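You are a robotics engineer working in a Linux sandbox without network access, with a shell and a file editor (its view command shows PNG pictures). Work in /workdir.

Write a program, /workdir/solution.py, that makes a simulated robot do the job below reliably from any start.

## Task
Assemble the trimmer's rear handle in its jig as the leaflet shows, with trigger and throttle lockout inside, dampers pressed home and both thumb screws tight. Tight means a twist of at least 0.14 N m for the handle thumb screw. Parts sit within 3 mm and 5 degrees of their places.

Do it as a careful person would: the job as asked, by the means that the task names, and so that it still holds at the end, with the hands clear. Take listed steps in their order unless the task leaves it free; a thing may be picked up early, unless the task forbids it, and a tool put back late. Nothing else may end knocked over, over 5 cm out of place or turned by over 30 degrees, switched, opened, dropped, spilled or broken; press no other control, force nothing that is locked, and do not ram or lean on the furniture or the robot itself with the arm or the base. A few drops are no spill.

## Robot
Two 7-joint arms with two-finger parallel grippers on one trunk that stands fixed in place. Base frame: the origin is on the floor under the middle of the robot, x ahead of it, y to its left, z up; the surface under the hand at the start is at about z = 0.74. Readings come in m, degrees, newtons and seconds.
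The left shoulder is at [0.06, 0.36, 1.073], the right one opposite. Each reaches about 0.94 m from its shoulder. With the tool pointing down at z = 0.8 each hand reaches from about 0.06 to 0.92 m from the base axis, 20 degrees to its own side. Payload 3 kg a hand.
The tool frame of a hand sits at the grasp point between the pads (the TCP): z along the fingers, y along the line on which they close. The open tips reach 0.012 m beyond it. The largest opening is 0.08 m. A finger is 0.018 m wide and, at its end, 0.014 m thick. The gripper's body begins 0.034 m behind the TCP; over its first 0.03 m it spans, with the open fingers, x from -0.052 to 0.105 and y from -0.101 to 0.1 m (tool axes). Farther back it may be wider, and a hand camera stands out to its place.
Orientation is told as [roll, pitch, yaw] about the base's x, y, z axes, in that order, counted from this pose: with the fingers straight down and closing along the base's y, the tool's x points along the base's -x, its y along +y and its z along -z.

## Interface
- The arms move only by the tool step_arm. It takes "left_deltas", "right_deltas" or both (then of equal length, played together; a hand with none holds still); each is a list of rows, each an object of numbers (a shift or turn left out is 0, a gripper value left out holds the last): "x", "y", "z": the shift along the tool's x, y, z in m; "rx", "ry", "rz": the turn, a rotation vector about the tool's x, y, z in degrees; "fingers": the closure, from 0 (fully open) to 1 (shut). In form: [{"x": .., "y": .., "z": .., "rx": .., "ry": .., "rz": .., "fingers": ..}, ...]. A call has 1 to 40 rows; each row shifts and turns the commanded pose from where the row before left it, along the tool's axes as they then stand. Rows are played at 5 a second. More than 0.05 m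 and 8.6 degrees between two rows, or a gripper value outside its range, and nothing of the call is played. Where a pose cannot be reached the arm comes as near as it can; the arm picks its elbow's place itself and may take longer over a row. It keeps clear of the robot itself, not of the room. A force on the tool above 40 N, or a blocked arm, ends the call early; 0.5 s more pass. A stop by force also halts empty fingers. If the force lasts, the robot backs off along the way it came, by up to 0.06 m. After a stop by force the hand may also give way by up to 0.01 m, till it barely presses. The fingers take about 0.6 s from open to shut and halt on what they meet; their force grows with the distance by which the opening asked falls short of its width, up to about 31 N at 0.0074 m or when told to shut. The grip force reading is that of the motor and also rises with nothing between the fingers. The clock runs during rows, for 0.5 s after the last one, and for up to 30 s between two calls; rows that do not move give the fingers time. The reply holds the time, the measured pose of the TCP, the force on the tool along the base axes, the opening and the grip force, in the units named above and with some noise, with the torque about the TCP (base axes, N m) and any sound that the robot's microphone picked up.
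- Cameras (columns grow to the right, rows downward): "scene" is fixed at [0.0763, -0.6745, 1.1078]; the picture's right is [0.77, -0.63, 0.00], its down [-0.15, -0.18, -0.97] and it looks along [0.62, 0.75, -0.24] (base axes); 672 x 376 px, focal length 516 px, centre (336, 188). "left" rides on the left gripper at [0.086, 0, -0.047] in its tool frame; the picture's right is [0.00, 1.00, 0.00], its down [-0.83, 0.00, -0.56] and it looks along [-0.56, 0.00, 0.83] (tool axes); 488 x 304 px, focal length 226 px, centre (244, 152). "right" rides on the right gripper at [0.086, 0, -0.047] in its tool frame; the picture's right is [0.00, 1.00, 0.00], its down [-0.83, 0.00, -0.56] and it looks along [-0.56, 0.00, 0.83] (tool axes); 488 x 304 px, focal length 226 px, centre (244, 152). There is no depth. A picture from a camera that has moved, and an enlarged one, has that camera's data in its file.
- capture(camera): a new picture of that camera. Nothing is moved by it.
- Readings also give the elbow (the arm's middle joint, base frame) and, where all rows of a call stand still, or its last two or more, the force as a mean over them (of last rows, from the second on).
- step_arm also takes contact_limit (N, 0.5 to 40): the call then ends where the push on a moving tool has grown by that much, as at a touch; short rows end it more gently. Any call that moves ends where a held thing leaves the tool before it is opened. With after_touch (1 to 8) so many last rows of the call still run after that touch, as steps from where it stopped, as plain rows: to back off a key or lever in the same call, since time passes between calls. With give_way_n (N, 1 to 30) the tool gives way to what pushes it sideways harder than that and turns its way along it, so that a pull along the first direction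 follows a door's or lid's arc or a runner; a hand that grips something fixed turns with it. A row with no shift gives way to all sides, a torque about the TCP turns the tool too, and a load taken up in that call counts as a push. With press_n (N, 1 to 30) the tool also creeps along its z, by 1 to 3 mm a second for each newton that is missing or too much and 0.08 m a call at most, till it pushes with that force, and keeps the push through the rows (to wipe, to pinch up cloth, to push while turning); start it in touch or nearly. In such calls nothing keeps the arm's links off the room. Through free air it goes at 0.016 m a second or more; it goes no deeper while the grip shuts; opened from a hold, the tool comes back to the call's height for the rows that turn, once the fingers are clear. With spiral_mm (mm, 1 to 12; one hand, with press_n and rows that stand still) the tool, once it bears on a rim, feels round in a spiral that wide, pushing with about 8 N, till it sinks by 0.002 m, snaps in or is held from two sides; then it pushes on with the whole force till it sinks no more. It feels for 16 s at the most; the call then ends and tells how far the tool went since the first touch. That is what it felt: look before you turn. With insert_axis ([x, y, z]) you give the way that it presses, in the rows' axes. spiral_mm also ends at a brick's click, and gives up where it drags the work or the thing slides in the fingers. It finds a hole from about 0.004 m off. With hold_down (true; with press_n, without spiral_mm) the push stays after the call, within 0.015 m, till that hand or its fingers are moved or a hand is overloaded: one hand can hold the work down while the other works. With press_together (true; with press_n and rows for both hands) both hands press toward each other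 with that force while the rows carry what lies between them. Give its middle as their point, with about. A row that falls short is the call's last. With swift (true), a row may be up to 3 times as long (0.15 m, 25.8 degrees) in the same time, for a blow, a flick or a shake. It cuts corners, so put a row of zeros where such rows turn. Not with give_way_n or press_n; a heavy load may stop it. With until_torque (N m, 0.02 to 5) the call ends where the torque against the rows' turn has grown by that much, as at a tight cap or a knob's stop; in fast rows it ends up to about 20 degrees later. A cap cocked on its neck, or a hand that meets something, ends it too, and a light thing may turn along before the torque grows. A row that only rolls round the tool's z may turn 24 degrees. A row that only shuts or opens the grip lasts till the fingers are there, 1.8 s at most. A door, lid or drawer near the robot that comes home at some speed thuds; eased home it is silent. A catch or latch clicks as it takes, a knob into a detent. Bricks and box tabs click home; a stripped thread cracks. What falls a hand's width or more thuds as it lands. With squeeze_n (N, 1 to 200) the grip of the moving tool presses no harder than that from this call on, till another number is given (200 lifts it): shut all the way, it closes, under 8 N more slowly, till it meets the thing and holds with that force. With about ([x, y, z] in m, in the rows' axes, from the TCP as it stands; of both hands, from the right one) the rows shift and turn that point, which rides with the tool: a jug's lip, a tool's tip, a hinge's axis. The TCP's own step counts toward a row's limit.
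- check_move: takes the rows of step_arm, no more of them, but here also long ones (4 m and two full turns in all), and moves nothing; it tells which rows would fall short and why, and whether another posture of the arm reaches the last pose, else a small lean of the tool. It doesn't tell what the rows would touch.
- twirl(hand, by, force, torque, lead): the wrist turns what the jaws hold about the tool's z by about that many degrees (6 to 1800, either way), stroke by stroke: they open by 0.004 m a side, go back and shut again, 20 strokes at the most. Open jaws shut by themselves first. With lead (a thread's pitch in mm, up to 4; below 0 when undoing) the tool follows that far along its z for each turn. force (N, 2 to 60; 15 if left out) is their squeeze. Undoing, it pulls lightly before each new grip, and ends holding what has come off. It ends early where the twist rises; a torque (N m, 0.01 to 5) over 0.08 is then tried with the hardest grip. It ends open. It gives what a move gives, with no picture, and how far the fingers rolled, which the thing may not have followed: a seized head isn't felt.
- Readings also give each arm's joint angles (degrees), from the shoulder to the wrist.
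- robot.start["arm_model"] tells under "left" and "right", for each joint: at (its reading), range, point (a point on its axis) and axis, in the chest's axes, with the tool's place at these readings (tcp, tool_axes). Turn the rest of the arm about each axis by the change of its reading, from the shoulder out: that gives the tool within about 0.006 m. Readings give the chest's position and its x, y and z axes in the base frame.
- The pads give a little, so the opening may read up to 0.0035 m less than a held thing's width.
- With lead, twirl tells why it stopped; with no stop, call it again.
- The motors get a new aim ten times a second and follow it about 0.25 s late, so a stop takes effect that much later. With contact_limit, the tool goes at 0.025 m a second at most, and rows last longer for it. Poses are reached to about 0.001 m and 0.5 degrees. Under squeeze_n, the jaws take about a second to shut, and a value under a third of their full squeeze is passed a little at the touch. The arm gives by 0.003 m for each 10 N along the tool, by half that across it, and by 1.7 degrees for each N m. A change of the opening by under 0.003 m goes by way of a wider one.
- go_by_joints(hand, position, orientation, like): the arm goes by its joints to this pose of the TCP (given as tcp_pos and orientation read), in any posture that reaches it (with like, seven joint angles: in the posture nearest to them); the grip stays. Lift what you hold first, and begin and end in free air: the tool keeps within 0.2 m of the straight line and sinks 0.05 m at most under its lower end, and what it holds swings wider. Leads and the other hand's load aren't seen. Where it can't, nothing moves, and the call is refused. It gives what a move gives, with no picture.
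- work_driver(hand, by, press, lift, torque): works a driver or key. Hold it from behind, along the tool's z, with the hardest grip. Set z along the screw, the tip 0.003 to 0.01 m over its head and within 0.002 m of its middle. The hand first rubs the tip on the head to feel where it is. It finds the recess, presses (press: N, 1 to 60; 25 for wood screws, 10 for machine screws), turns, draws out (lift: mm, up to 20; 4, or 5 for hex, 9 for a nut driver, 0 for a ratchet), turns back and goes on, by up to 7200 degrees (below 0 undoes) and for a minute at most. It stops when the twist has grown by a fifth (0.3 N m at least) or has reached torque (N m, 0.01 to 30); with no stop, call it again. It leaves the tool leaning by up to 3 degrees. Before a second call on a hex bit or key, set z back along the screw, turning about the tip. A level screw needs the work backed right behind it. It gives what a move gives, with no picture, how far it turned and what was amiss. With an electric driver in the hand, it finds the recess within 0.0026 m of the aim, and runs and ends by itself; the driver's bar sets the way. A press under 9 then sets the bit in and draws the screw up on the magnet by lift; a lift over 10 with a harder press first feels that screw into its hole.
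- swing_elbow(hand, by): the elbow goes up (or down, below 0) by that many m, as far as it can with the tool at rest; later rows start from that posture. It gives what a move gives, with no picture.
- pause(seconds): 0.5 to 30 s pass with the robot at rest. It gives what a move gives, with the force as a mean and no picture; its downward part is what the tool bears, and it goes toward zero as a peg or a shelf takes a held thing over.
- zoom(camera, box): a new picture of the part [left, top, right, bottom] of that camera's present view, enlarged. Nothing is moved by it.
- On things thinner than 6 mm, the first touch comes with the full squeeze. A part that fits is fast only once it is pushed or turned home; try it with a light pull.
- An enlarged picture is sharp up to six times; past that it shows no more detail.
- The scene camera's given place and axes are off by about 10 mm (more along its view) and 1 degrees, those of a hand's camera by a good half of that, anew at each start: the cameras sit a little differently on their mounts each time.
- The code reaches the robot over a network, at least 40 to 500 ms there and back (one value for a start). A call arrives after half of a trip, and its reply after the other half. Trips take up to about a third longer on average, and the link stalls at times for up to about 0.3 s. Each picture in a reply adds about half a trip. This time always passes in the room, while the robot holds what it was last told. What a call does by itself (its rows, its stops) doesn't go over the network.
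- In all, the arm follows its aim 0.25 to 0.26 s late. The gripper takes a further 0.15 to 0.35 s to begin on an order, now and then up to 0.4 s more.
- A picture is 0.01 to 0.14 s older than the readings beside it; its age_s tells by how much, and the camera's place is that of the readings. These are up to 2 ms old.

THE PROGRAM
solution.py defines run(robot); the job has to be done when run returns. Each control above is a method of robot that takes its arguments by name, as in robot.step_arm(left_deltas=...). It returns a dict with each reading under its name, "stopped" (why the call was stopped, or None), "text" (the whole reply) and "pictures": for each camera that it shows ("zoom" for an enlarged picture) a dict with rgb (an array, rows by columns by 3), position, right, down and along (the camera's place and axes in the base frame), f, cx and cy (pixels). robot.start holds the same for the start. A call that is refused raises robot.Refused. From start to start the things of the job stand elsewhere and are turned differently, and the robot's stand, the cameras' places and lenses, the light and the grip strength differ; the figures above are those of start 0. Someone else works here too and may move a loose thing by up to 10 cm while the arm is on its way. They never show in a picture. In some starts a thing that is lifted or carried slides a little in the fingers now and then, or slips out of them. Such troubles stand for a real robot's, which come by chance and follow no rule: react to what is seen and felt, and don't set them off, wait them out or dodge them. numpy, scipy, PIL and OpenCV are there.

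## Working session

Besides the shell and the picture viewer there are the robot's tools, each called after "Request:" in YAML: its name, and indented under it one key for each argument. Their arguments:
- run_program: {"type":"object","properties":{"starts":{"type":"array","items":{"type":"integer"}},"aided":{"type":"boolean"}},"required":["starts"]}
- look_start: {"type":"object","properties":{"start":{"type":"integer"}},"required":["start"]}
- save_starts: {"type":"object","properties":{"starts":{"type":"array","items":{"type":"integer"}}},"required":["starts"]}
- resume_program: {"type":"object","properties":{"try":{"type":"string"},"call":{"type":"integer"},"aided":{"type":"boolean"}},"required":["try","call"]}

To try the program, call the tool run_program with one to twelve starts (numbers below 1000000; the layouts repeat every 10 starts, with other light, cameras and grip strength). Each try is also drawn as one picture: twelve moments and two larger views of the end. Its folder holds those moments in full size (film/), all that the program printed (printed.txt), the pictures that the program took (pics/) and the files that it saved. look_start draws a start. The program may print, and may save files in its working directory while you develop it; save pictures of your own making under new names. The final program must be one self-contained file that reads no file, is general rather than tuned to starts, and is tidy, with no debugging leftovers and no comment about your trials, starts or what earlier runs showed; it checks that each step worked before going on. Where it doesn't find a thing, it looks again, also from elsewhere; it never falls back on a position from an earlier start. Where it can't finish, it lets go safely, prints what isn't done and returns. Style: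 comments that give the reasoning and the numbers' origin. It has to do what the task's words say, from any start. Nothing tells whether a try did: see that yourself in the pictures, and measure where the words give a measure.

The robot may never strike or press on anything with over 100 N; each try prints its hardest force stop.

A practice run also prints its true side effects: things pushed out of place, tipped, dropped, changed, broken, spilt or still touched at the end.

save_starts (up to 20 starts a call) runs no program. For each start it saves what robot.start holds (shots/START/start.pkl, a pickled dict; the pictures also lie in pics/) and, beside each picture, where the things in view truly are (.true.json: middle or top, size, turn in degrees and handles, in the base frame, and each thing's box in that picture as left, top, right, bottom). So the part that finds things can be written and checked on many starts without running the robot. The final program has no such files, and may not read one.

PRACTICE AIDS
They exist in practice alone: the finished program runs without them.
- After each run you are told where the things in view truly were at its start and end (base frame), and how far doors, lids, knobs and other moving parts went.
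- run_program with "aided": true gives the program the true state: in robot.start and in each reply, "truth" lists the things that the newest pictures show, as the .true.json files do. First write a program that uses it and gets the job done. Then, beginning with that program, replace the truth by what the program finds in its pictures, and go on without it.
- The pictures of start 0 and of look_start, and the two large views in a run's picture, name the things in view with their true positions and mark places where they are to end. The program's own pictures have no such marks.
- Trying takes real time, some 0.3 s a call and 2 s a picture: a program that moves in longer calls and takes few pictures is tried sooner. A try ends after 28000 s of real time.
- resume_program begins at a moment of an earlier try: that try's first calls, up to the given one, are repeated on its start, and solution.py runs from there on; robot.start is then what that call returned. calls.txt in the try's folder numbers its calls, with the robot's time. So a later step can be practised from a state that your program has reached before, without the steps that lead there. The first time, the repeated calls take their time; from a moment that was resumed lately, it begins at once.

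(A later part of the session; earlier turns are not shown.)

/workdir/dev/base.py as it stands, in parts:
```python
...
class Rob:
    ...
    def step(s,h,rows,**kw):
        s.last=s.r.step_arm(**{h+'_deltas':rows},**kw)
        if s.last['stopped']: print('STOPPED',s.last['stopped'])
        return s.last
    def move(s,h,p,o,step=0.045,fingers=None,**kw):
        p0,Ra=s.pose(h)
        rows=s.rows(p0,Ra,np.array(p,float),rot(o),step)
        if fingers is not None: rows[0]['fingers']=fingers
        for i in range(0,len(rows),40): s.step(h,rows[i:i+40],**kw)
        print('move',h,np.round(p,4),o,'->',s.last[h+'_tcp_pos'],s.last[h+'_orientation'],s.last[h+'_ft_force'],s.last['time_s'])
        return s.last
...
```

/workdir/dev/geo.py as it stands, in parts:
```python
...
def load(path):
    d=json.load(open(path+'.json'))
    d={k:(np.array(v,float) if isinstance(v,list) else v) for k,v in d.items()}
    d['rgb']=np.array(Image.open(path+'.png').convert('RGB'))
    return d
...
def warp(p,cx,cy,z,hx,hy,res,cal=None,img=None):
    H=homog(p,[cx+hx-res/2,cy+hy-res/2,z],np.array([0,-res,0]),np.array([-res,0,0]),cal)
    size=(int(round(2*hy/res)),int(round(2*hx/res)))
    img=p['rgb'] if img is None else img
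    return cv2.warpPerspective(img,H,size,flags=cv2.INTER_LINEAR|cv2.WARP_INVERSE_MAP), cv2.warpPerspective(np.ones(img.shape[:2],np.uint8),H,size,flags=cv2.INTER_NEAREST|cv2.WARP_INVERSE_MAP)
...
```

View /workdir/pics/a.png

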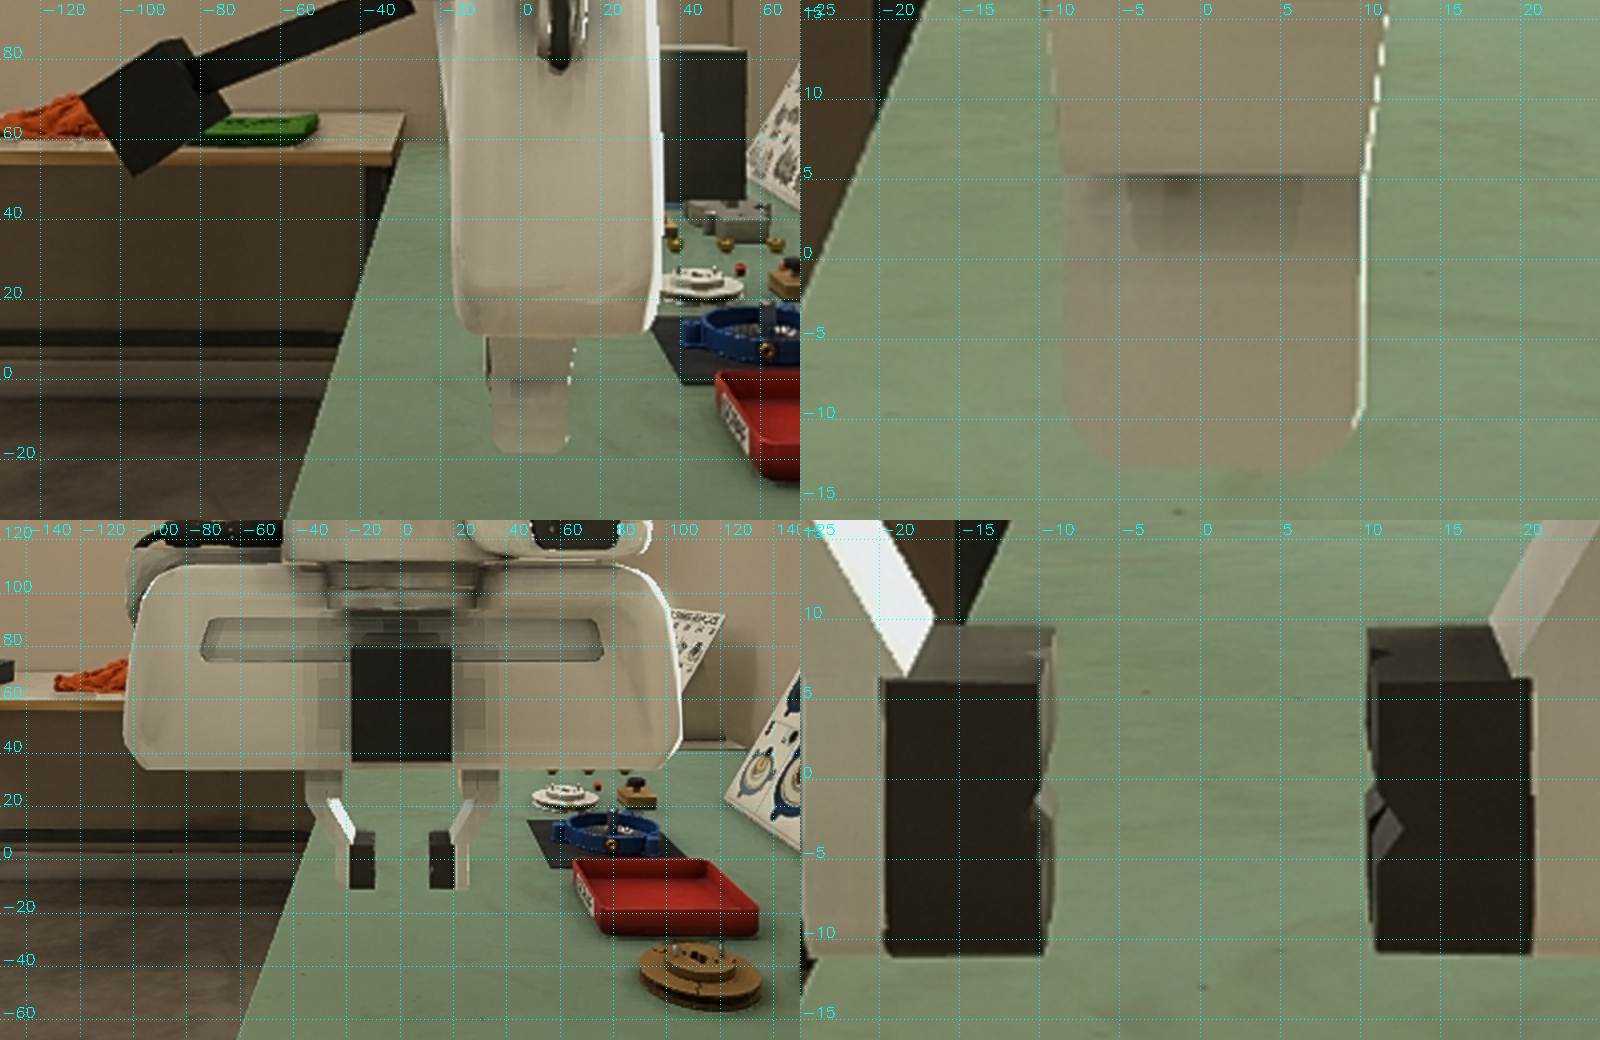

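View /workdir/pics/b.png

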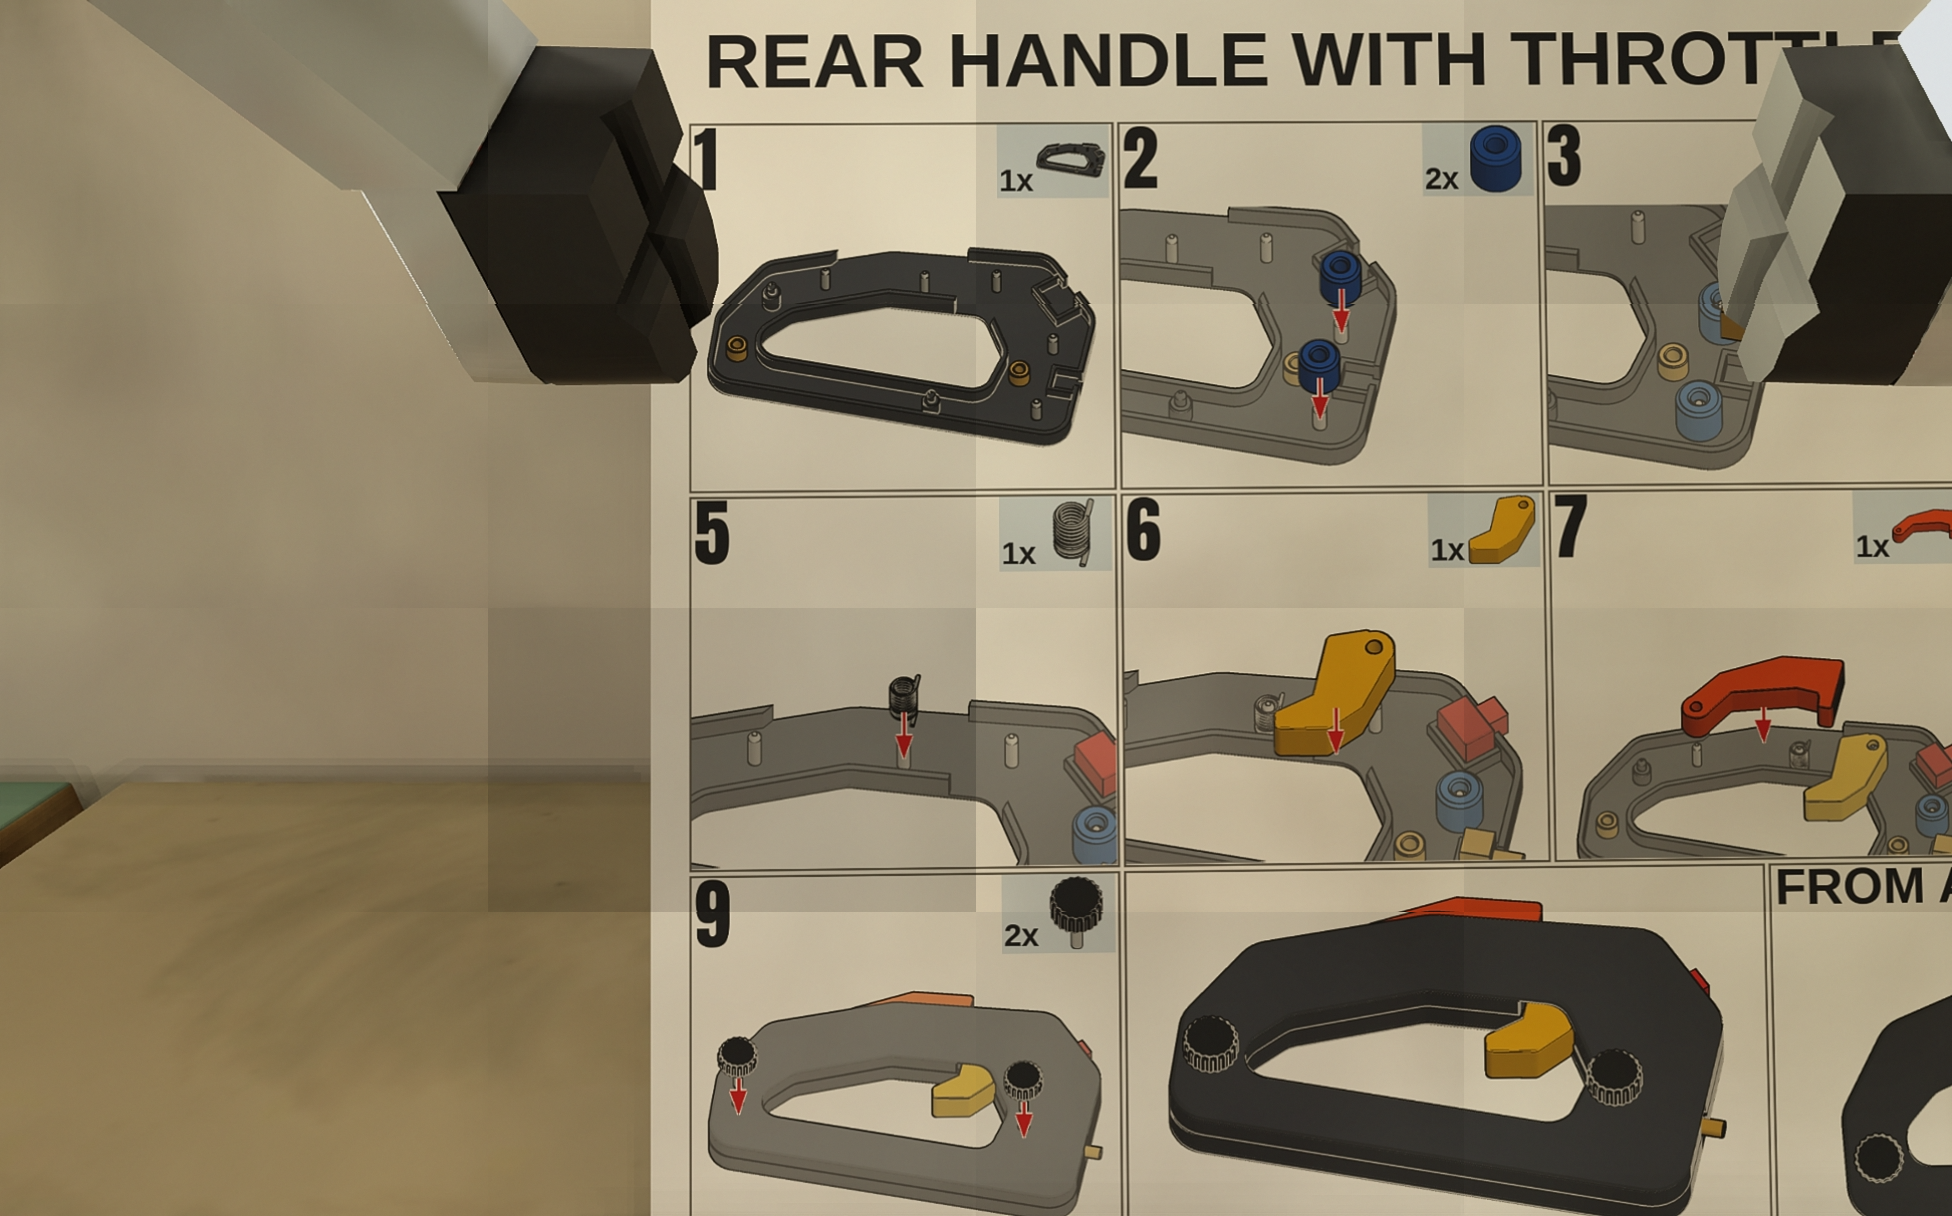

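```bash
cd /workdir/dev; cat > o5.py <<'E'
from geo import *
import pickle
cal=np.load('cal7.npy'); R='../runs/007_start7/'
def L(n): return [load(f[:-4]) for f in sorted(glob.glob(R+n+'_?.png'))]
def ab(rgb):
    l=np.log(rgb.astype(np.float32)+6); return l[...,0]-l[...,1]-0.19,l[...,2]-l[...,1]+0.36
res=0.00005
for n,x,y,h,yaw in [('trig',0.641,-0.008,.036,13),('lock',0.734,0.069,.054,-114)]:
    V=L(n); hull=None; hole=[]
    for v in V:
        a,b=ab(v['rgb']); m=np.clip((-b-0.15)/0.4,0,1) if n=='trig' else np.clip((a-0.15)/0.45,0,1)
        for z in np.linspace(0.7425,0.7592,8):
            w,ok=warp(v,x,y,z,h,h,res,cal,m); w[ok==0]=1
            hull=w if hull is None else np.minimum(hull,w)
        g=v['rgb'][...,0].astype(np.float32); w,ok=warp(v,x,y,0.7601,h,h,res,cal,g); hole.append(w)
    hole=np.median(hole,0); M=(hull>0.5).astype(np.uint8)
    c=max(cv2.findContours(M,0,cv2.CHAIN_APPROX_NONE)[0],key=len)
    F=cv2.erode(cv2.fillPoly(np.zeros_like(M),[c],1),np.ones((41,41)))
    hm=(hole<0.62*np.median(hole[F>0]))&(F>0); ys,xs=np.nonzero(hm); hc=np.array([xs.mean(),ys.mean()]); print('hole r',np.sqrt(hm.sum()/np.pi)*res*1000)
    P=cv2.approxPolyDP(c,4,True)[:,0].astype(float); P=(P-hc)*[1,-1]*res*1000
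    t=np.radians(-90-yaw); P=P@np.array([[np.cos(t),np.sin(t)],[-np.sin(t),np.cos(t)]])
    print(n,np.ptp(P,axis=0),(P.max(0)+P.min(0))/2,'hole at',(hc*res-h)*[1,-1]*1000); print(np.round(P,1).tolist())
# shell outline at the wall top
V=pickle.load(open('V7.pkl','rb')); res=0.0001
for z,nm in((0.7672,'wall'),(0.7565,'floor')):
    hull=[]
    for v in V:
        a,b=ab(v['rgb']); l=np.log(v['rgb'].astype(np.float32).mean(2)+6)
        m=np.clip((b+0.1)/0.3,0,1)
        w,ok=warp(v,0.769,-0.199,z,0.07,0.12,res,cal,m); w[ok==0]=1; hull.append(w)
    hull=np.sort(hull,0)[1]
    cv2.imwrite(f'../pics/hull_{nm}.png',(hull*255).astype(np.uint8))
    M=cv2.morphologyEx((hull>0.5).astype(np.uint8),cv2.MORPH_OPEN,np.ones((5,5)))
    cs=sorted(cv2.findContours(M,cv2.RETR_LIST,cv2.CHAIN_APPROX_NONE)[0],key=len)[-2:]
    for c in cs:
        P=cv2.approxPolyDP(c,2.5,True)[:,0].astype(float); P=((P+.5)*res-[0.12,0.07])*[1,-1]*1000-[3.25,0.15]
        print(nm,np.round(P,1).tolist())
E
python3 o5.py; python3 -c "
import cv2,numpy as np
cv2.imwrite('../pics/a.png',cv2.resize(np.vstack([cv2.imread('../pics/hull_wall.png'),cv2.imread('../pics/hull_floor.png')]),None,fx=.4,fy=.4,interpolation=cv2.INTER_AREA))"
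```

```text
hole r 2.9842109242992536
trig [39.66510257 52.44582867] [-11.96283833 -18.35856651] hole at [-20.14951747   7.38895541]
[[5.4, 5.3], [1.0, 7.7], [0.0, 7.8], [-0.7, 6.4], [-1.7, 5.8], [-0.8, 6.7], [-0.3, 7.9], [-3.3, 6.7], [-3.5, 7.2], [-4.4, 7.3], [-15.0, 3.6], [-17.8, 2.4], [-18.5, 1.6], [-18.8, -0.8], [-18.6, -10.3], [-18.9, -25.1], [-20.0, -26.8], [-23.7, -29.7], [-31.5, -36.6], [-31.8, -38.6], [-30.8, -42.6], [-29.8, -44.1], [-28.5, -44.6], [-26.5, -44.4], [-26.2, -44.0], [-25.2, -44.2], [-10.9, -41.1], [-7.4, -38.1], [0.6, -28.5], [6.8, -4.5], [7.8, -1.7], [7.9, 0.0], [7.2, 2.8]]
hole r 3.0172276587716107
lock [82.56401778 54.88092105] [33.70876408 19.65338678] hole at [-38.14324738  -3.66980332]
[[74.1, 46.4], [72.8, 47.1], [70.0, 46.9], [69.2, 46.4], [68.8, 46.5], [65.1, 45.2], [64.8, 45.3], [63.9, 44.8], [63.7, 45.0], [64.1, 45.4], [62.8, 45.3], [60.4, 44.1], [59.6, 44.2], [56.8, 43.5], [53.3, 43.4], [36.1, 41.1], [8.4, 25.3], [5.3, 21.3], [3.5, 18.3], [2.9, 17.8], [-2.9, 8.9], [-6.7, 4.2], [-7.6, -0.3], [-7.4, -2.1], [-6.6, -4.0], [-4.6, -6.2], [-2.1, -7.3], [0.8, -7.8], [3.5, -6.6], [3.5, -7.1], [6.1, -5.0], [7.9, -1.3], [14.5, 9.4], [14.2, 9.5], [14.9, 10.1], [16.0, 11.6], [15.7, 11.6], [16.4, 12.2], [16.0, 12.3], [16.5, 12.5], [16.9, 13.0], [17.1, 12.7], [17.8, 13.3], [23.7, 15.0], [24.3, 15.6], [24.1, 15.2], [24.8, 15.3], [24.7, 15.6], [25.1, 15.9], [25.4, 15.9], [25.3, 15.5], [28.0, 16.2], [28.2, 16.8], [28.5, 16.6], [28.3, 16.4], [30.8, 17.0], [31.2, 17.6], [31.4, 17.6], [31.2, 17.2], [32.1, 17.4], [31.9, 17.7], [32.4, 18.0], [32.3, 17.5], [32.5, 17.5], [33.3, 18.2], [33.3, 17.8], [34.4, 18.6], [34.3, 18.1], [52.4, 23.1], [52.8, 23.5], [55.5, 22.9], [55.6, 23.2], [58.1, 22.7], [59.2, 23.0], [60.1, 22.8], [60.4, 22.5], [62.0, 22.4], [61.9, 22.7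], [62.6, 22.4], [62.7, 22.6], [62.9, 22.3], [64.2, 21.9], [65.3, 21.2], [66.1, 15.4], [67.1, 13.8], [67.6, 13.4], [69.5, 13.6], [70.9, 13.3], [72.8, 13.6], [73.7, 15.0], [73.5, 15.6], [74.0, 16.8], [73.8, 17.8], [74.8, 39.6], [72.4, 43.2], [74.9, 39.7], [74.8, 40.7], [72.8, 43.7], [74.8, 40.9], [74.9, 41.6], [73.4, 43.9], [74.9, 41.8], [74.9, 42.5], [73.9, 44.1], [74.9, 42.8], [75.0, 43.4], [74.3, 44.6], [75.0, 43.7], [75.0, 44.5]]
wall [[53.3, -10.2], [53.4, -11.8], [52.7, -16.1], [49.2, -31.5], [48.3, -33.2], [45.9, -35.8], [43.5, -37.3], [41.2, -38.0], [32.0, -38.3], [10.3, -38.3], [8.9, -38.0], [5.5, -38.3], [-71.9, -38.1], [-75.9, -37.4], [-80.0, -35.1], [-82.3, -31.4], [-83.4, -27.6], [-83.0, -22.2], [-82.2, -20.3], [-72.9, -9.4], [-69.2, -6.1], [-62.1, -2.7], [-20.7, 15.1], [-17.3, 15.9], [19.5, 18.7], [20.3, 19.9], [32.1, 20.3], [33.9, 19.9], [35.9, 19.0], [37.7, 17.6], [40.1, 14.4], [40.9, 14.0], [41.6, 12.3], [42.7, 11.2], [42.6, 9.2], [51.3, -4.9]]
wall [[108.3, 9.7], [105.4, 9.7], [105.3, 12.2], [101.5, 12.4], [100.6, 22.5], [99.5, 26.0], [99.0, 26.1], [98.9, 27.4], [98.1, 28.0], [98.1, 28.5], [96.7, 29.8], [96.7, 30.2], [94.9, 31.7], [94.4, 32.7], [88.9, 38.2], [87.8, 38.2], [87.2, 37.8], [86.0, 35.6], [84.8, 34.8], [84.7, 34.0], [83.2, 32.4], [83.3, 33.3], [82.2, 33.1], [80.4, 35.5], [78.7, 35.7], [77.9, 36.8], [77.4, 36.9], [77.3, 37.5], [76.7, 37.7], [76.7, 38.5], [76.1, 38.2], [75.5, 39.8], [75.6, 40.8], [74.9, 41.1], [75.5, 42.6], [75.2, 43.3], [75.4, 44.9], [78.3, 47.3], [78.6, 48.7], [69.8, 57.8], [67.9, 58.7], [67.3, 59.4], [62.0, 60.9], [51.8, 60.3], [52.0, 61.7], [51.4, 62.1], [51.9, 62.2], [52.0, 63.9], [49.4, 63.6], [49.2, 65.9], [34.1, 64.4], [34.1, 62.2], [33.2, 61.8], [33.1, 59.0], [32.8, 58.7], [30.0, 57.9], [21.1, 56.8], [20.3, 55.1], [20.5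, 50.6], [19.5, 50.6], [19.3, 49.6], [18.4, 49.2], [18.3, 48.7], [11.6, 48.4], [9.9, 47.9], [4.1, 47.5], [3.2, 47.0], [1.3, 47.2], [-8.0, 46.2], [-8.1, 45.9], [-11.5, 45.9], [-11.6, 45.4], [-14.6, 45.4], [-15.6, 44.9], [-19.2, 45.0], [-19.3, 44.6], [-23.2, 44.2], [-23.3, 43.8], [-24.5, 43.8], [-24.7, 43.3], [-25.5, 43.5], [-25.7, 43.0], [-26.6, 43.1], [-27.7, 42.1], [-28.5, 42.2], [-28.7, 41.7], [-29.5, 41.9], [-29.7, 41.3], [-30.5, 41.4], [-30.7, 40.9], [-31.8, 41.0], [-31.9, 40.6], [-32.6, 40.6], [-33.7, 39.8], [-34.5, 39.9], [-35.6, 38.9], [-36.3, 39.0], [-36.4, 38.6], [-37.4, 38.2], [-38.6, 38.2], [-39.2, 37.9], [-39.3, 37.4], [-40.2, 37.4], [-40.3, 37.0], [-42.1, 36.6], [-42.2, 36.2], [-43.4, 36.3], [-44.1, 35.5], [-45.0, 35.5], [-45.1, 35.1], [-46.2, 35.2], [-47.4, 34.3], [-48.0, 34.4], [-49.4, 33.7], [-50.3, 33.8], [-50.6, 33.0], [-52.0, 35.4], [-52.8, 38.2], [-53.3, 38.1], [-53.7, 38.7], [-53.8, 39.6], [-65.7, 35.3], [-66.0, 37.0], [-66.7, 37.1], [-66.6, 39.0], [-68.8, 38.3], [-69.0, 40.1], [-69.5, 40.1], [-82.8, 34.6], [-82.8, 32.6], [-83.7, 32.2], [-83.7, 29.2], [-83.4, 29.1], [-84.1, 27.8], [-85.0, 27.0], [-89.9, 24.5], [-93.0, 21.6], [-97.8, 13.4], [-110.9, -11.6], [-111.9, -15.9], [-111.9, -19.9], [-112.4, -20.2], [-116.7, -20.2], [-116.6, -22.3], [-117.5, -22.4], [-117.3, -26.2], [-116.7, -27.0], [-117.2, -27.1], [-116.6, -38.0], [-115.6, -38.1], [-115.6, -39.7], [-111.5, -39.7], [-111.0, -40.1], [-110.3, -47.0], [-109.5, -50.8], [-107.2, -55.2], [-103.6, -58.9], [-100.0, -60.9], [-96.7, -61.8], [-82.6, -62.1], [-79.4, -62.5], [-79.3, -62.8], [-80.0, -62.9], [-80.1, -67.8], [-80.0, -68.3], [-79.2, -68.4], [-79.2, -69.9], [-55.6, -70.0], [-55.5, -68.3], [-53.2, -68.3], [-53.2, -64.5], [-52.8, -64.4], [-53.2, -62.8], [-55.4, -62.8], [-55.1, -62.1], [21.1, -62.0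], [46.9, -62.5], [47.3, -62.9], [46.5, -63.0], [46.5, -68.2], [47.4, -68.2], [47.4, -69.9], [70.5, -70.0], [70.7, -68.2], [73.2, -68.2], [73.2, -63.8], [72.4, -63.5], [73.1, -63.3], [73.5, -62.3], [87.2, -62.0], [91.0, -61.1], [94.8, -58.9], [97.6, -56.1], [99.3, -53.6], [100.6, -49.6], [101.0, -46.9], [101.0, -24.9], [100.5, -24.4], [98.5, -24.3], [96.5, -25.7], [95.5, -24.9], [95.4, -24.0], [95.0, -23.9], [95.4, -20.8], [95.1, -15.2], [95.8, -15.0], [96.0, -13.8], [97.1, -13.5], [98.8, -14.4], [100.9, -14.0], [101.5, -5.0], [105.3, -4.9], [105.5, -3.0], [108.3, -3.1]]
floor [[56.4, -10.2], [56.1, -11.2], [56.3, -12.9], [55.8, -13.1], [56.2, -15.6], [55.7, -17.0], [55.0, -16.8], [55.3, -19.6], [54.9, -21.1], [54.1, -21.4], [54.3, -22.3], [53.9, -22.7], [53.9, -23.3], [54.4, -23.4], [53.7, -23.5], [53.6, -25.8], [52.8, -26.4], [52.5, -27.2], [52.5, -30.2], [50.9, -33.0], [51.2, -33.9], [51.6, -34.0], [50.7, -34.2], [50.7, -34.6], [49.8, -35.2], [49.8, -35.7], [50.4, -35.7], [50.6, -34.7], [51.2, -34.5], [51.1, -35.6], [50.6, -35.7], [50.6, -36.1], [51.2, -36.2], [50.4, -37.1], [49.7, -37.1], [49.6, -37.9], [50.1, -38.0], [49.1, -38.4], [49.0, -38.9], [47.4, -39.1], [46.8, -40.0], [45.2, -40.9], [43.9, -41.0], [43.6, -41.7], [41.7, -42.5], [39.7, -42.2], [36.1, -42.3], [35.8, -41.7], [35.4, -41.7], [35.1, -42.4], [33.9, -42.5], [33.8, -41.6], [32.0, -41.6], [31.8, -42.6], [27.2, -42.2], [26.8, -42.7], [23.7, -42.5], [23.3, -42.0], [21.9, -42.2], [21.5, -42.6], [20.7, -42.5], [20.2, -41.7], [19.0, -41.4], [19.0, -42.4], [17.7, -42.8], [16.1, -42.0], [15.0, -42.5], [13.1, -42.0], [12.6, -42.5], [12.2, -41.5], [11.7, -41.5], [11.6, -41.9], [10.7, -41.7], [10.0, -42.3], [9.3, -42.2], [9.0, -42.7], [8.9, -42.2], [7.4, -42.5], [7.1, -41.7], [6.7, -41.7], [6.4, -42.3], [6.2, -41.7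], [5.8, -41.7], [5.7, -42.1], [4.8, -41.9], [4.4, -42.3], [2.3, -42.6], [1.8, -42.1], [1.1, -42.1], [1.0, -42.5], [0.2, -42.0], [-1.1, -42.4], [-1.2, -42.0], [-3.3, -42.4], [-3.6, -42.0], [-5.2, -42.2], [-5.5, -42.7], [-6.8, -41.5], [-8.5, -41.4], [-8.8, -42.4], [-9.6, -42.3], [-9.7, -41.8], [-10.5, -41.8], [-11.1, -42.6], [-11.9, -42.6], [-12.1, -41.6], [-12.9, -41.6], [-13.1, -42.3], [-14.4, -41.8], [-14.6, -42.4], [-17.0, -42.1], [-20.5, -42.6], [-20.8, -41.8], [-21.5, -41.8], [-22.9, -42.6], [-24.7, -42.4], [-24.9, -42.8], [-25.1, -42.3], [-26.5, -42.7], [-30.4, -42.8], [-32.6, -42.3], [-33.7, -42.7], [-33.8, -42.1], [-34.9, -42.1], [-35.4, -42.6], [-37.1, -42.7], [-37.5, -42.2], [-38.8, -42.2], [-38.9, -42.5], [-41.0, -42.2], [-41.5, -42.5], [-41.7, -42.0], [-42.6, -42.2], [-42.7, -42.6], [-46.9, -42.0], [-48.9, -42.8], [-49.7, -42.7], [-49.9, -42.2], [-50.7, -42.7], [-53.1, -42.6], [-53.2, -42.1], [-54.7, -42.8], [-55.2, -42.5], [-56.7, -42.7], [-57.4, -42.3], [-58.3, -42.7], [-61.6, -42.3], [-62.3, -42.8], [-62.4, -42.2], [-63.5, -42.6], [-66.1, -42.5], [-66.3, -41.7], [-67.4, -42.3], [-67.8, -41.5], [-68.2, -41.5], [-68.3, -42.2], [-71.0, -42.7], [-71.5, -42.0], [-72.2, -42.0], [-72.5, -42.3], [-73.5, -42.1], [-73.9, -42.7], [-74.6, -42.1], [-75.9, -42.4], [-77.0, -41.6], [-77.9, -41.9], [-78.4, -41.5], [-78.7, -42.1], [-79.8, -42.1], [-80.9, -41.0], [-80.7, -40.2], [-82.7, -40.2], [-83.4, -39.0], [-84.5, -39.5], [-84.8, -38.8], [-86.0, -38.6], [-86.0, -39.0], [-86.5, -39.2], [-87.3, -38.0], [-86.9, -37.6], [-86.4, -37.9], [-86.6, -36.7], [-87.3, -36.7], [-87.5, -36.3], [-87.3, -35.7], [-86.8, -35.7], [-86.8, -35.2], [-87.8, -35.2], [-88.4, -34.3], [-88.2, -33.3], [-88.6, -32.9], [-88.2, -32.4], [-88.1, -30.7], [-89.1, -31.0], [-89.2, -30.5], [-89.9, -30.4], [-89.8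, -29.9], [-88.5, -29.2], [-88.5, -28.8], [-89.3, -28.6], [-89.2, -28.1], [-88.7, -28.0], [-88.5, -27.0], [-88.8, -25.8], [-88.2, -25.7], [-88.3, -24.3], [-89.1, -23.5], [-89.3, -22.7], [-88.8, -22.3], [-88.6, -22.9], [-88.1, -22.9], [-87.6, -22.4], [-88.4, -21.4], [-87.7, -20.9], [-87.4, -19.8], [-86.6, -19.8], [-86.8, -18.3], [-85.8, -17.9], [-86.1, -17.0], [-84.9, -16.9], [-83.9, -15.9], [-83.6, -16.2], [-82.2, -15.9], [-82.2, -15.5], [-81.2, -14.7], [-81.2, -14.3], [-82.1, -13.7], [-82.0, -13.3], [-80.7, -14.0], [-80.7, -13.3], [-79.6, -13.2], [-78.0, -11.1], [-77.4, -11.1], [-75.7, -9.1], [-75.0, -9.0], [-74.5, -8.2], [-74.6, -7.6], [-73.9, -7.7], [-73.8, -6.6], [-73.0, -6.3], [-72.9, -5.7], [-72.7, -6.1], [-71.9, -6.0], [-70.5, -5.1], [-70.7, -4.4], [-68.4, -4.5], [-67.9, -3.4], [-67.2, -3.6], [-65.8, -3.1], [-65.3, -2.5], [-65.3, -2.0], [-65.8, -1.8], [-65.3, -1.2], [-64.7, -1.8], [-64.8, -2.4], [-62.6, -1.6], [-62.5, -1.1], [-61.8, -1.3], [-61.3, -0.5], [-59.4, -0.1], [-59.1, 0.6], [-57.7, 0.7], [-57.6, 1.1], [-56.4, 0.9], [-56.0, 1.5], [-53.3, 2.3], [-53.2, 2.7], [-52.2, 2.8], [-47.8, 4.8], [-46.5, 4.9], [-46.0, 5.5], [-44.5, 6.1], [-44.3, 6.8], [-44.1, 6.4], [-43.5, 6.4], [-41.5, 7.6], [-40.3, 7.4], [-38.8, 8.7], [-37.0, 9.2], [-36.4, 9.9], [-35.2, 9.9], [-32.9, 11.0], [-32.5, 11.6], [-30.7, 12.2], [-29.1, 12.2], [-27.5, 13.2], [-26.6, 13.3], [-25.4, 14.4], [-23.4, 14.6], [-21.2, 16.1], [-19.9, 16.0], [-19.7, 16.4], [-11.8, 17.0], [-8.1, 17.6], [-5.5, 17.3], [-3.7, 17.8], [0.1, 17.7], [1.3, 18.1], [4.9, 18.1], [5.9, 18.5], [9.2, 18.5], [9.5, 18.8], [17.1, 19.4], [20.5, 19.1], [23.4, 19.5], [27.5, 19.3], [28.8, 19.8], [31.3, 19.8], [33.8, 19.2], [37.5, 17.0], [39.9, 14.4], [42.6, 9.8], [43.4, 9.9], [43.8, 9.5], [43.9, 8.3], [44.8, 7.9], [44.9, 7.1], [45.8, 6.3],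 [47.7, 2.7], [49.7, 0.3], [52.6, -5.3], [52.6, -5.9], [53.4, -6.5], [53.8, -7.7], [54.5, -7.5], [55.1, -8.7], [55.8, -8.5], [55.5, -9.7]]
floor [[114.0, 13.2], [113.3, 13.7], [113.3, 14.9], [108.0, 14.9], [107.8, 15.8], [107.0, 16.0], [107.1, 18.0], [104.7, 18.3], [104.1, 22.5], [103.2, 24.9], [103.3, 25.9], [100.5, 29.0], [103.1, 27.1], [102.1, 30.9], [93.8, 39.1], [91.7, 38.7], [91.4, 38.1], [91.2, 38.6], [89.0, 38.1], [87.8, 40.1], [81.0, 46.9], [79.6, 49.1], [79.0, 49.3], [79.2, 51.0], [71.0, 59.1], [70.5, 59.1], [69.6, 60.4], [69.0, 60.1], [65.6, 61.5], [63.0, 61.9], [56.1, 61.6], [55.8, 63.7], [55.2, 63.8], [54.7, 64.5], [54.7, 68.6], [54.2, 69.8], [34.3, 69.8], [33.1, 69.1], [33.2, 68.2], [32.4, 68.2], [32.1, 67.4], [32.1, 61.2], [32.7, 61.1], [32.7, 62.5], [33.1, 62.5], [33.0, 60.1], [32.7, 60.8], [32.2, 60.9], [32.0, 60.0], [30.2, 58.8], [23.9, 58.2], [20.8, 56.7], [20.0, 57.1], [-21.4, 52.4], [-24.8, 51.7], [-53.1, 40.2], [-54.2, 39.2], [-57.3, 39.3], [-57.1, 37.8], [-57.4, 37.4], [-57.8, 39.4], [-60.2, 39.1], [-65.8, 36.6], [-67.4, 36.4], [-67.5, 37.1], [-68.3, 38.0], [-68.8, 38.0], [-69.1, 37.3], [-69.2, 37.9], [-70.0, 37.4], [-70.1, 38.9], [-69.4, 38.9], [-69.4, 39.3], [-70.3, 39.4], [-70.5, 40.0], [-70.1, 40.3], [-70.1, 41.9], [-70.5, 42.0], [-70.1, 43.4], [-72.1, 43.6], [-72.2, 45.0], [-87.7, 38.8], [-87.9, 37.1], [-89.5, 36.3], [-89.4, 29.6], [-90.0, 28.3], [-90.0, 27.0], [-92.3, 24.5], [-94.9, 20.4], [-98.9, 16.5], [-100.0, 14.9], [-99.8, 14.3], [-100.6, 13.8], [-102.2, 10.5], [-102.6, 10.5], [-102.7, 11.5], [-103.2, 11.7], [-105.8, 6.9], [-106.1, 5.7], [-108.1, 2.6], [-115.1, -10.6], [-116.3, -14.1], [-116.6, -16.7], [-117.6, -17.9], [-117.7, -18.7], [-123.2, -19.6], [-123.2, -41.0], [-122.5, -41.0], [-119.9, -42.4], [-117.5, -42.4], [-117.1, -42.7], [-116.9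, -43.8], [-116.4, -44.1], [-116.1, -47.9], [-114.9, -50.9], [-112.3, -54.6], [-108.6, -57.6], [-105.1, -59.3], [-96.8, -61.1], [-91.7, -61.5], [-89.5, -61.1], [-89.0, -61.5], [-87.4, -61.3], [-86.5, -61.7], [-86.0, -70.1], [-57.7, -70.1], [-57.6, -66.6], [-55.8, -66.5], [-55.5, -65.7], [-55.4, -61.9], [-52.6, -61.8], [-52.4, -61.3], [-51.3, -61.8], [-42.8, -61.4], [-41.6, -61.8], [-0.7, -61.6], [17.4, -61.9], [19.4, -61.3], [19.9, -61.8], [30.9, -61.9], [32.4, -61.5], [35.6, -61.9], [47.2, -62.1], [47.4, -62.3], [46.9, -62.7], [46.0, -62.8], [45.5, -63.7], [45.7, -70.1], [77.0, -70.1], [77.2, -66.4], [77.9, -66.3], [78.2, -65.0], [78.2, -61.3], [78.9, -61.5], [79.0, -62.0], [85.9, -61.9], [95.4, -59.9], [100.6, -57.4], [104.5, -53.5], [104.6, -47.7], [106.8, -41.7], [107.0, -31.5], [103.6, -27.4], [101.3, -25.3], [101.6, -24.6], [101.7, -17.4], [101.3, -13.2], [103.3, -10.9], [103.3, -9.6], [105.0, -7.7], [107.1, -7.6], [108.1, -6.7], [111.1, -6.4], [113.3, -4.5], [113.3, -3.4], [114.0, -2.0]]
```

View /workdir/pics/a.png

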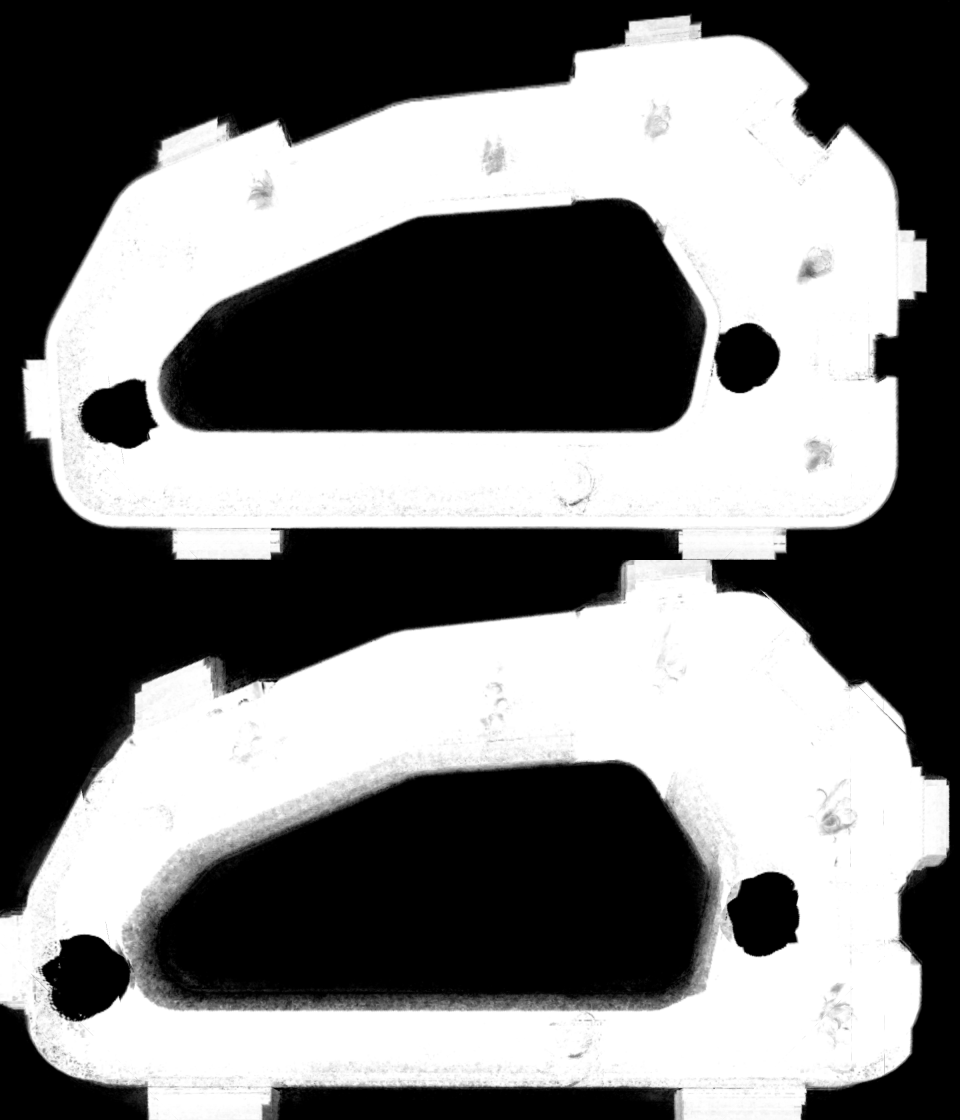

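```bash
cd /workdir; cat dev/base.py > solution.py; cat >> solution.py <<'E'
def run(robot):
    b=Rob(robot); h='right'
    def show(tag,P=None):
        r=b.last; print(tag, np.round((np.array(r[h+'_tcp_pos'])-P)*1000,1), r[h+'_orientation'], r[h+'_ft_force'], r.get(h+'_mean force'), r['time_s'])
    import io,contextlib
    def mv(*a,**k):
        with contextlib.redirect_stdout(io.StringIO()): b.move(*a,**k)
    mv('left',[0.45,0.35,1.0],[0,0,0])
    for P,o in (([0.64,-0.10,0.80],[0,0,0]),([0.835,-0.2,0.82],[0,0,30])):
        P=np.array(P)
        mv(h,P+[-0.03,0,0.06],o); mv(h,P,o); show('arr',P)
        for i in range(2): b.step(h,[dict(x=0)]); show('zero',P)
        for i in range(5): mv(h,P,o); show('corr',P)
        for i in range(4): b.step(h,[dict(x=0.0003)]); show('dx.3',P)
        for i in range(3): b.step(h,[dict(z=0.003)]); show('dz3',P)
        for i in range(3): b.step(h,[dict(z=-0.003)]); show('dz-3',P)
        mv(h,P+[-0.03,0,0.06],o)
    P=np.array([0.64,-0.10,0.752]); mv(h,P+[0,0,0.08],[0,0,0]); mv(h,P+[0,0,0.015],[0,0,0],fingers=1.0); show('pre',P)
    b.step(h,[dict(z=0.002)]*12,contact_limit=3); show('touch',P); print(b.last['text'])
    b.step(h,[dict(x=0)]*2); show('zero',P)
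    b.step(h,[dict(z=0.002)]); show('+2',P)
    b.step(h,[dict(z=0.002)]); show('+2',P)
    b.step(h,[dict(x=0)]*2); show('zero',P)
    b.step(h,[dict(z=-0.006)]); show('-6',P)
    b.step(h,[dict(x=0)]*10,press_n=20); show('press',P); print([l for l in b.last['text'].split('\n') if not l.startswith(('left_','right_','chest'))])
    b.step(h,[dict(x=0)]*2); show('zero',P)
    b.step(h,[dict(z=-0.03)]); show('-30',P)
E
```

```text
(no output)
```

Request:
run_program:
  starts: [7]

```text
start 7: the program ran to its end; ended at 57 s after 52 calls; force stops 0; side effects: none; picture: runs/009_start7/film.png
truly, at the start (base frame, m): upper handle shell middle [0.888, 0.109, 0.747], turned -110.0 degrees; throttle trigger middle [0.641, -0.01, 0.749], turned 13.0 degrees; throttle lockout lever middle [0.734, 0.067, 0.749], turned -114.0 degrees; stop switch middle [0.594, -0.318, 0.749], turned -180.0 degrees; throttle cable guide middle [0.604, -0.43, 0.749], turned 66.0 degrees; vibration damper middle [0.661, -0.544, 0.749], turned -75.0 degrees; vibration damper middle [0.628, -0.183, 0.749], turned -154.0 degrees; handle thumb screw middle [0.796, -0.37, 0.757], turned -125.0 degrees; handle thumb screw middle [0.675, -0.445, 0.757], turned 97.0 degrees; lower handle shell middle [0.769, -0.199, 0.763], turned -90.0 degrees; line eyelet middle [0.665, -0.61, 0.75], turned -90.0 degrees
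truly, at the end (base frame, m): upper handle shell middle [0.888, 0.109, 0.747], turned -110.0 degrees; throttle trigger middle [0.641, -0.01, 0.749], turned 13.0 degrees; throttle lockout lever middle [0.734, 0.067, 0.749], turned -114.0 degrees; stop switch middle [0.594, -0.318, 0.749], turned -180.0 degrees; throttle cable guide middle [0.604, -0.43, 0.749], turned 66.0 degrees; vibration damper middle [0.661, -0.544, 0.749], turned -75.0 degrees; vibration damper middle [0.628, -0.183, 0.749], turned -154.0 degrees; handle thumb screw middle [0.796, -0.37, 0.757], turned -125.0 degrees; handle thumb screw middle [0.675, -0.445, 0.757], turned 97.0 degrees; lower handle shell middle [0.769, -0.199, 0.763], turned -90.0 degrees; screw block middle [0.85, -0.45, 0.753], turned -90.0 degrees
8, 0.2] None 33.0
dx.3 [0.3 0.3 0.8] [0.1, 0.2, 30.0] [0.2, -0.2, 0.2] None 33.9
dx.3 [-0.9 -0.3  0.7] [0.1, 0.2, 30.0] [0.4, -0.5, 0.1] None 34.8
dx.3 [-0.8 -0.2  0.9] [0.1, 0.2, 30.0] [0.0, -0.7, 0.3] None 35.7
dz3 [-0.9  0.1 -2.5] [0.1, 0.2, 30.0] [-0.5, -0.2, 1.3] None 36.5
dz3 [-0.7 -0.3 -5.3] [0.1, 0.2, 30.0] [-0.1, -0.7, -0.7] None 37.5
dz3 [-0.6 -0.2 -8.9] [0.1, 0.2, 30.0] [0.2, -0.3, 0.4] None 38.4
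dz-3 [-0.6 -0.3 -5.6] [0.1, 0.2, 30.0] [-0.5, -0.3, -1.2] None 39.3
dz-3 [-0.6 -0.2 -2.7] [0.1, 0.2, 30.0] [0.0, -0.3, -0.1] None 40.2
dz-3 [-0.6 -0.5  0.1] [0.1, 0.2, 30.0] [-1.0, 0.2, 0.6] None 41.1
pre [-0.5  0.  15.3] [0.0, 0.1, 0.4] [0.2, -0.1, 0.0] None 45.4
STOPPED stopped in row 10 (right hand): the force on the tool changed by as much as was asked; the commanded pose now lies on the row's line, as far along as the tool got
touch [-0.6  0.5  0.4] [0.0, 0.1, 0.4] [0.6, 0.0, -0.2] None 48.0
time_s: 48.0
left_tcp_pos: [0.4494, 0.3505, 0.9998]
left_orientation: [0.0, 0.0, 0.0]
left_ft_force: [0.5, 0.1, 0.0]
left_ft_torque: [-0.01, 0.02, 0.02]
left_opening: 0.0799
left_grasp_force: 0.0
left_joint angles: [14.2, -22.6, -13.1, 153.0, -6.6, 49.2, 6.4]
left_elbow: [0.0176, 0.3915, 1.3949]
right_tcp_pos: [0.6394, -0.0995, 0.7524]
right_orientation: [0.0, 0.1, 0.4]
right_ft_force: [0.6, 0.0, -0.2]
right_ft_torque: [-0.01, 0.0, -0.04]
right_opening: 0.0
right_grasp_force: 20.5
right_joint angles: [18.4, 43.9, 5.8, 105.0, -7.6, 31.6, 28.6]
right_elbow: [0.3207, -0.2639, 1.2429]
right joints allow a turn about the tool's z of: [130.0, -270.0]
chest position: [0.0, 0.0, 1.073]
chest axes: [[1.0, 0.0, 0.0], [0.0, 1.0, 0.0], [0.0, 0.0, 1.0]]
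stopped in row 10 (right hand): the force on the tool changed by as much as was asked; the commanded pose now lies on the row's line, as far along as the tool got
zero [-0.5  0.5  0.4] [0.0, 0.0, 0.4] [0.5, 0.3, -0.1] [-0.12, 0.07, -0.08] 49.1
+2 [-0.5  0.6  0.4] [0.0, 0.0, 0.3] [-1.0, -2.8, 3.8] None 49.9
+2 [-0.5  0.6  0.4] [0.0, 0.0, 0.4] [-4.1, -2.4, 8.5] None 50.8
zero [-0.5  0.6  0.4] [0.0, 0.0, 0.4] [-3.3, -1.9, 9.0] [-3.94, -1.87, 8.56] 51.9
-6 [-0.2  0.5  2.2] [0.0, 0.1, 0.4] [-0.2, -0.6, 0.4] None 52.7
press [-0.2  0.5  0.4] [0.0, 0.0, 0.4] [-8.7, -4.4, 18.8] [-8.25, -4.08, 17.95] 55.4
['time_s: 55.4', "right joints allow a turn about the tool's z of: [130.0, -270.0]"]
zero [-0.2  0.5  0.4] [0.0, 0.0, 0.4] [-8.2, -4.2, 19.2] [-8.97, -4.5, 18.97] 56.5
-30 [-1.1  0.3 20.8] [0.0, 0.1, 0.4] [0.3, -0.4, -0.5] None 57.4
```

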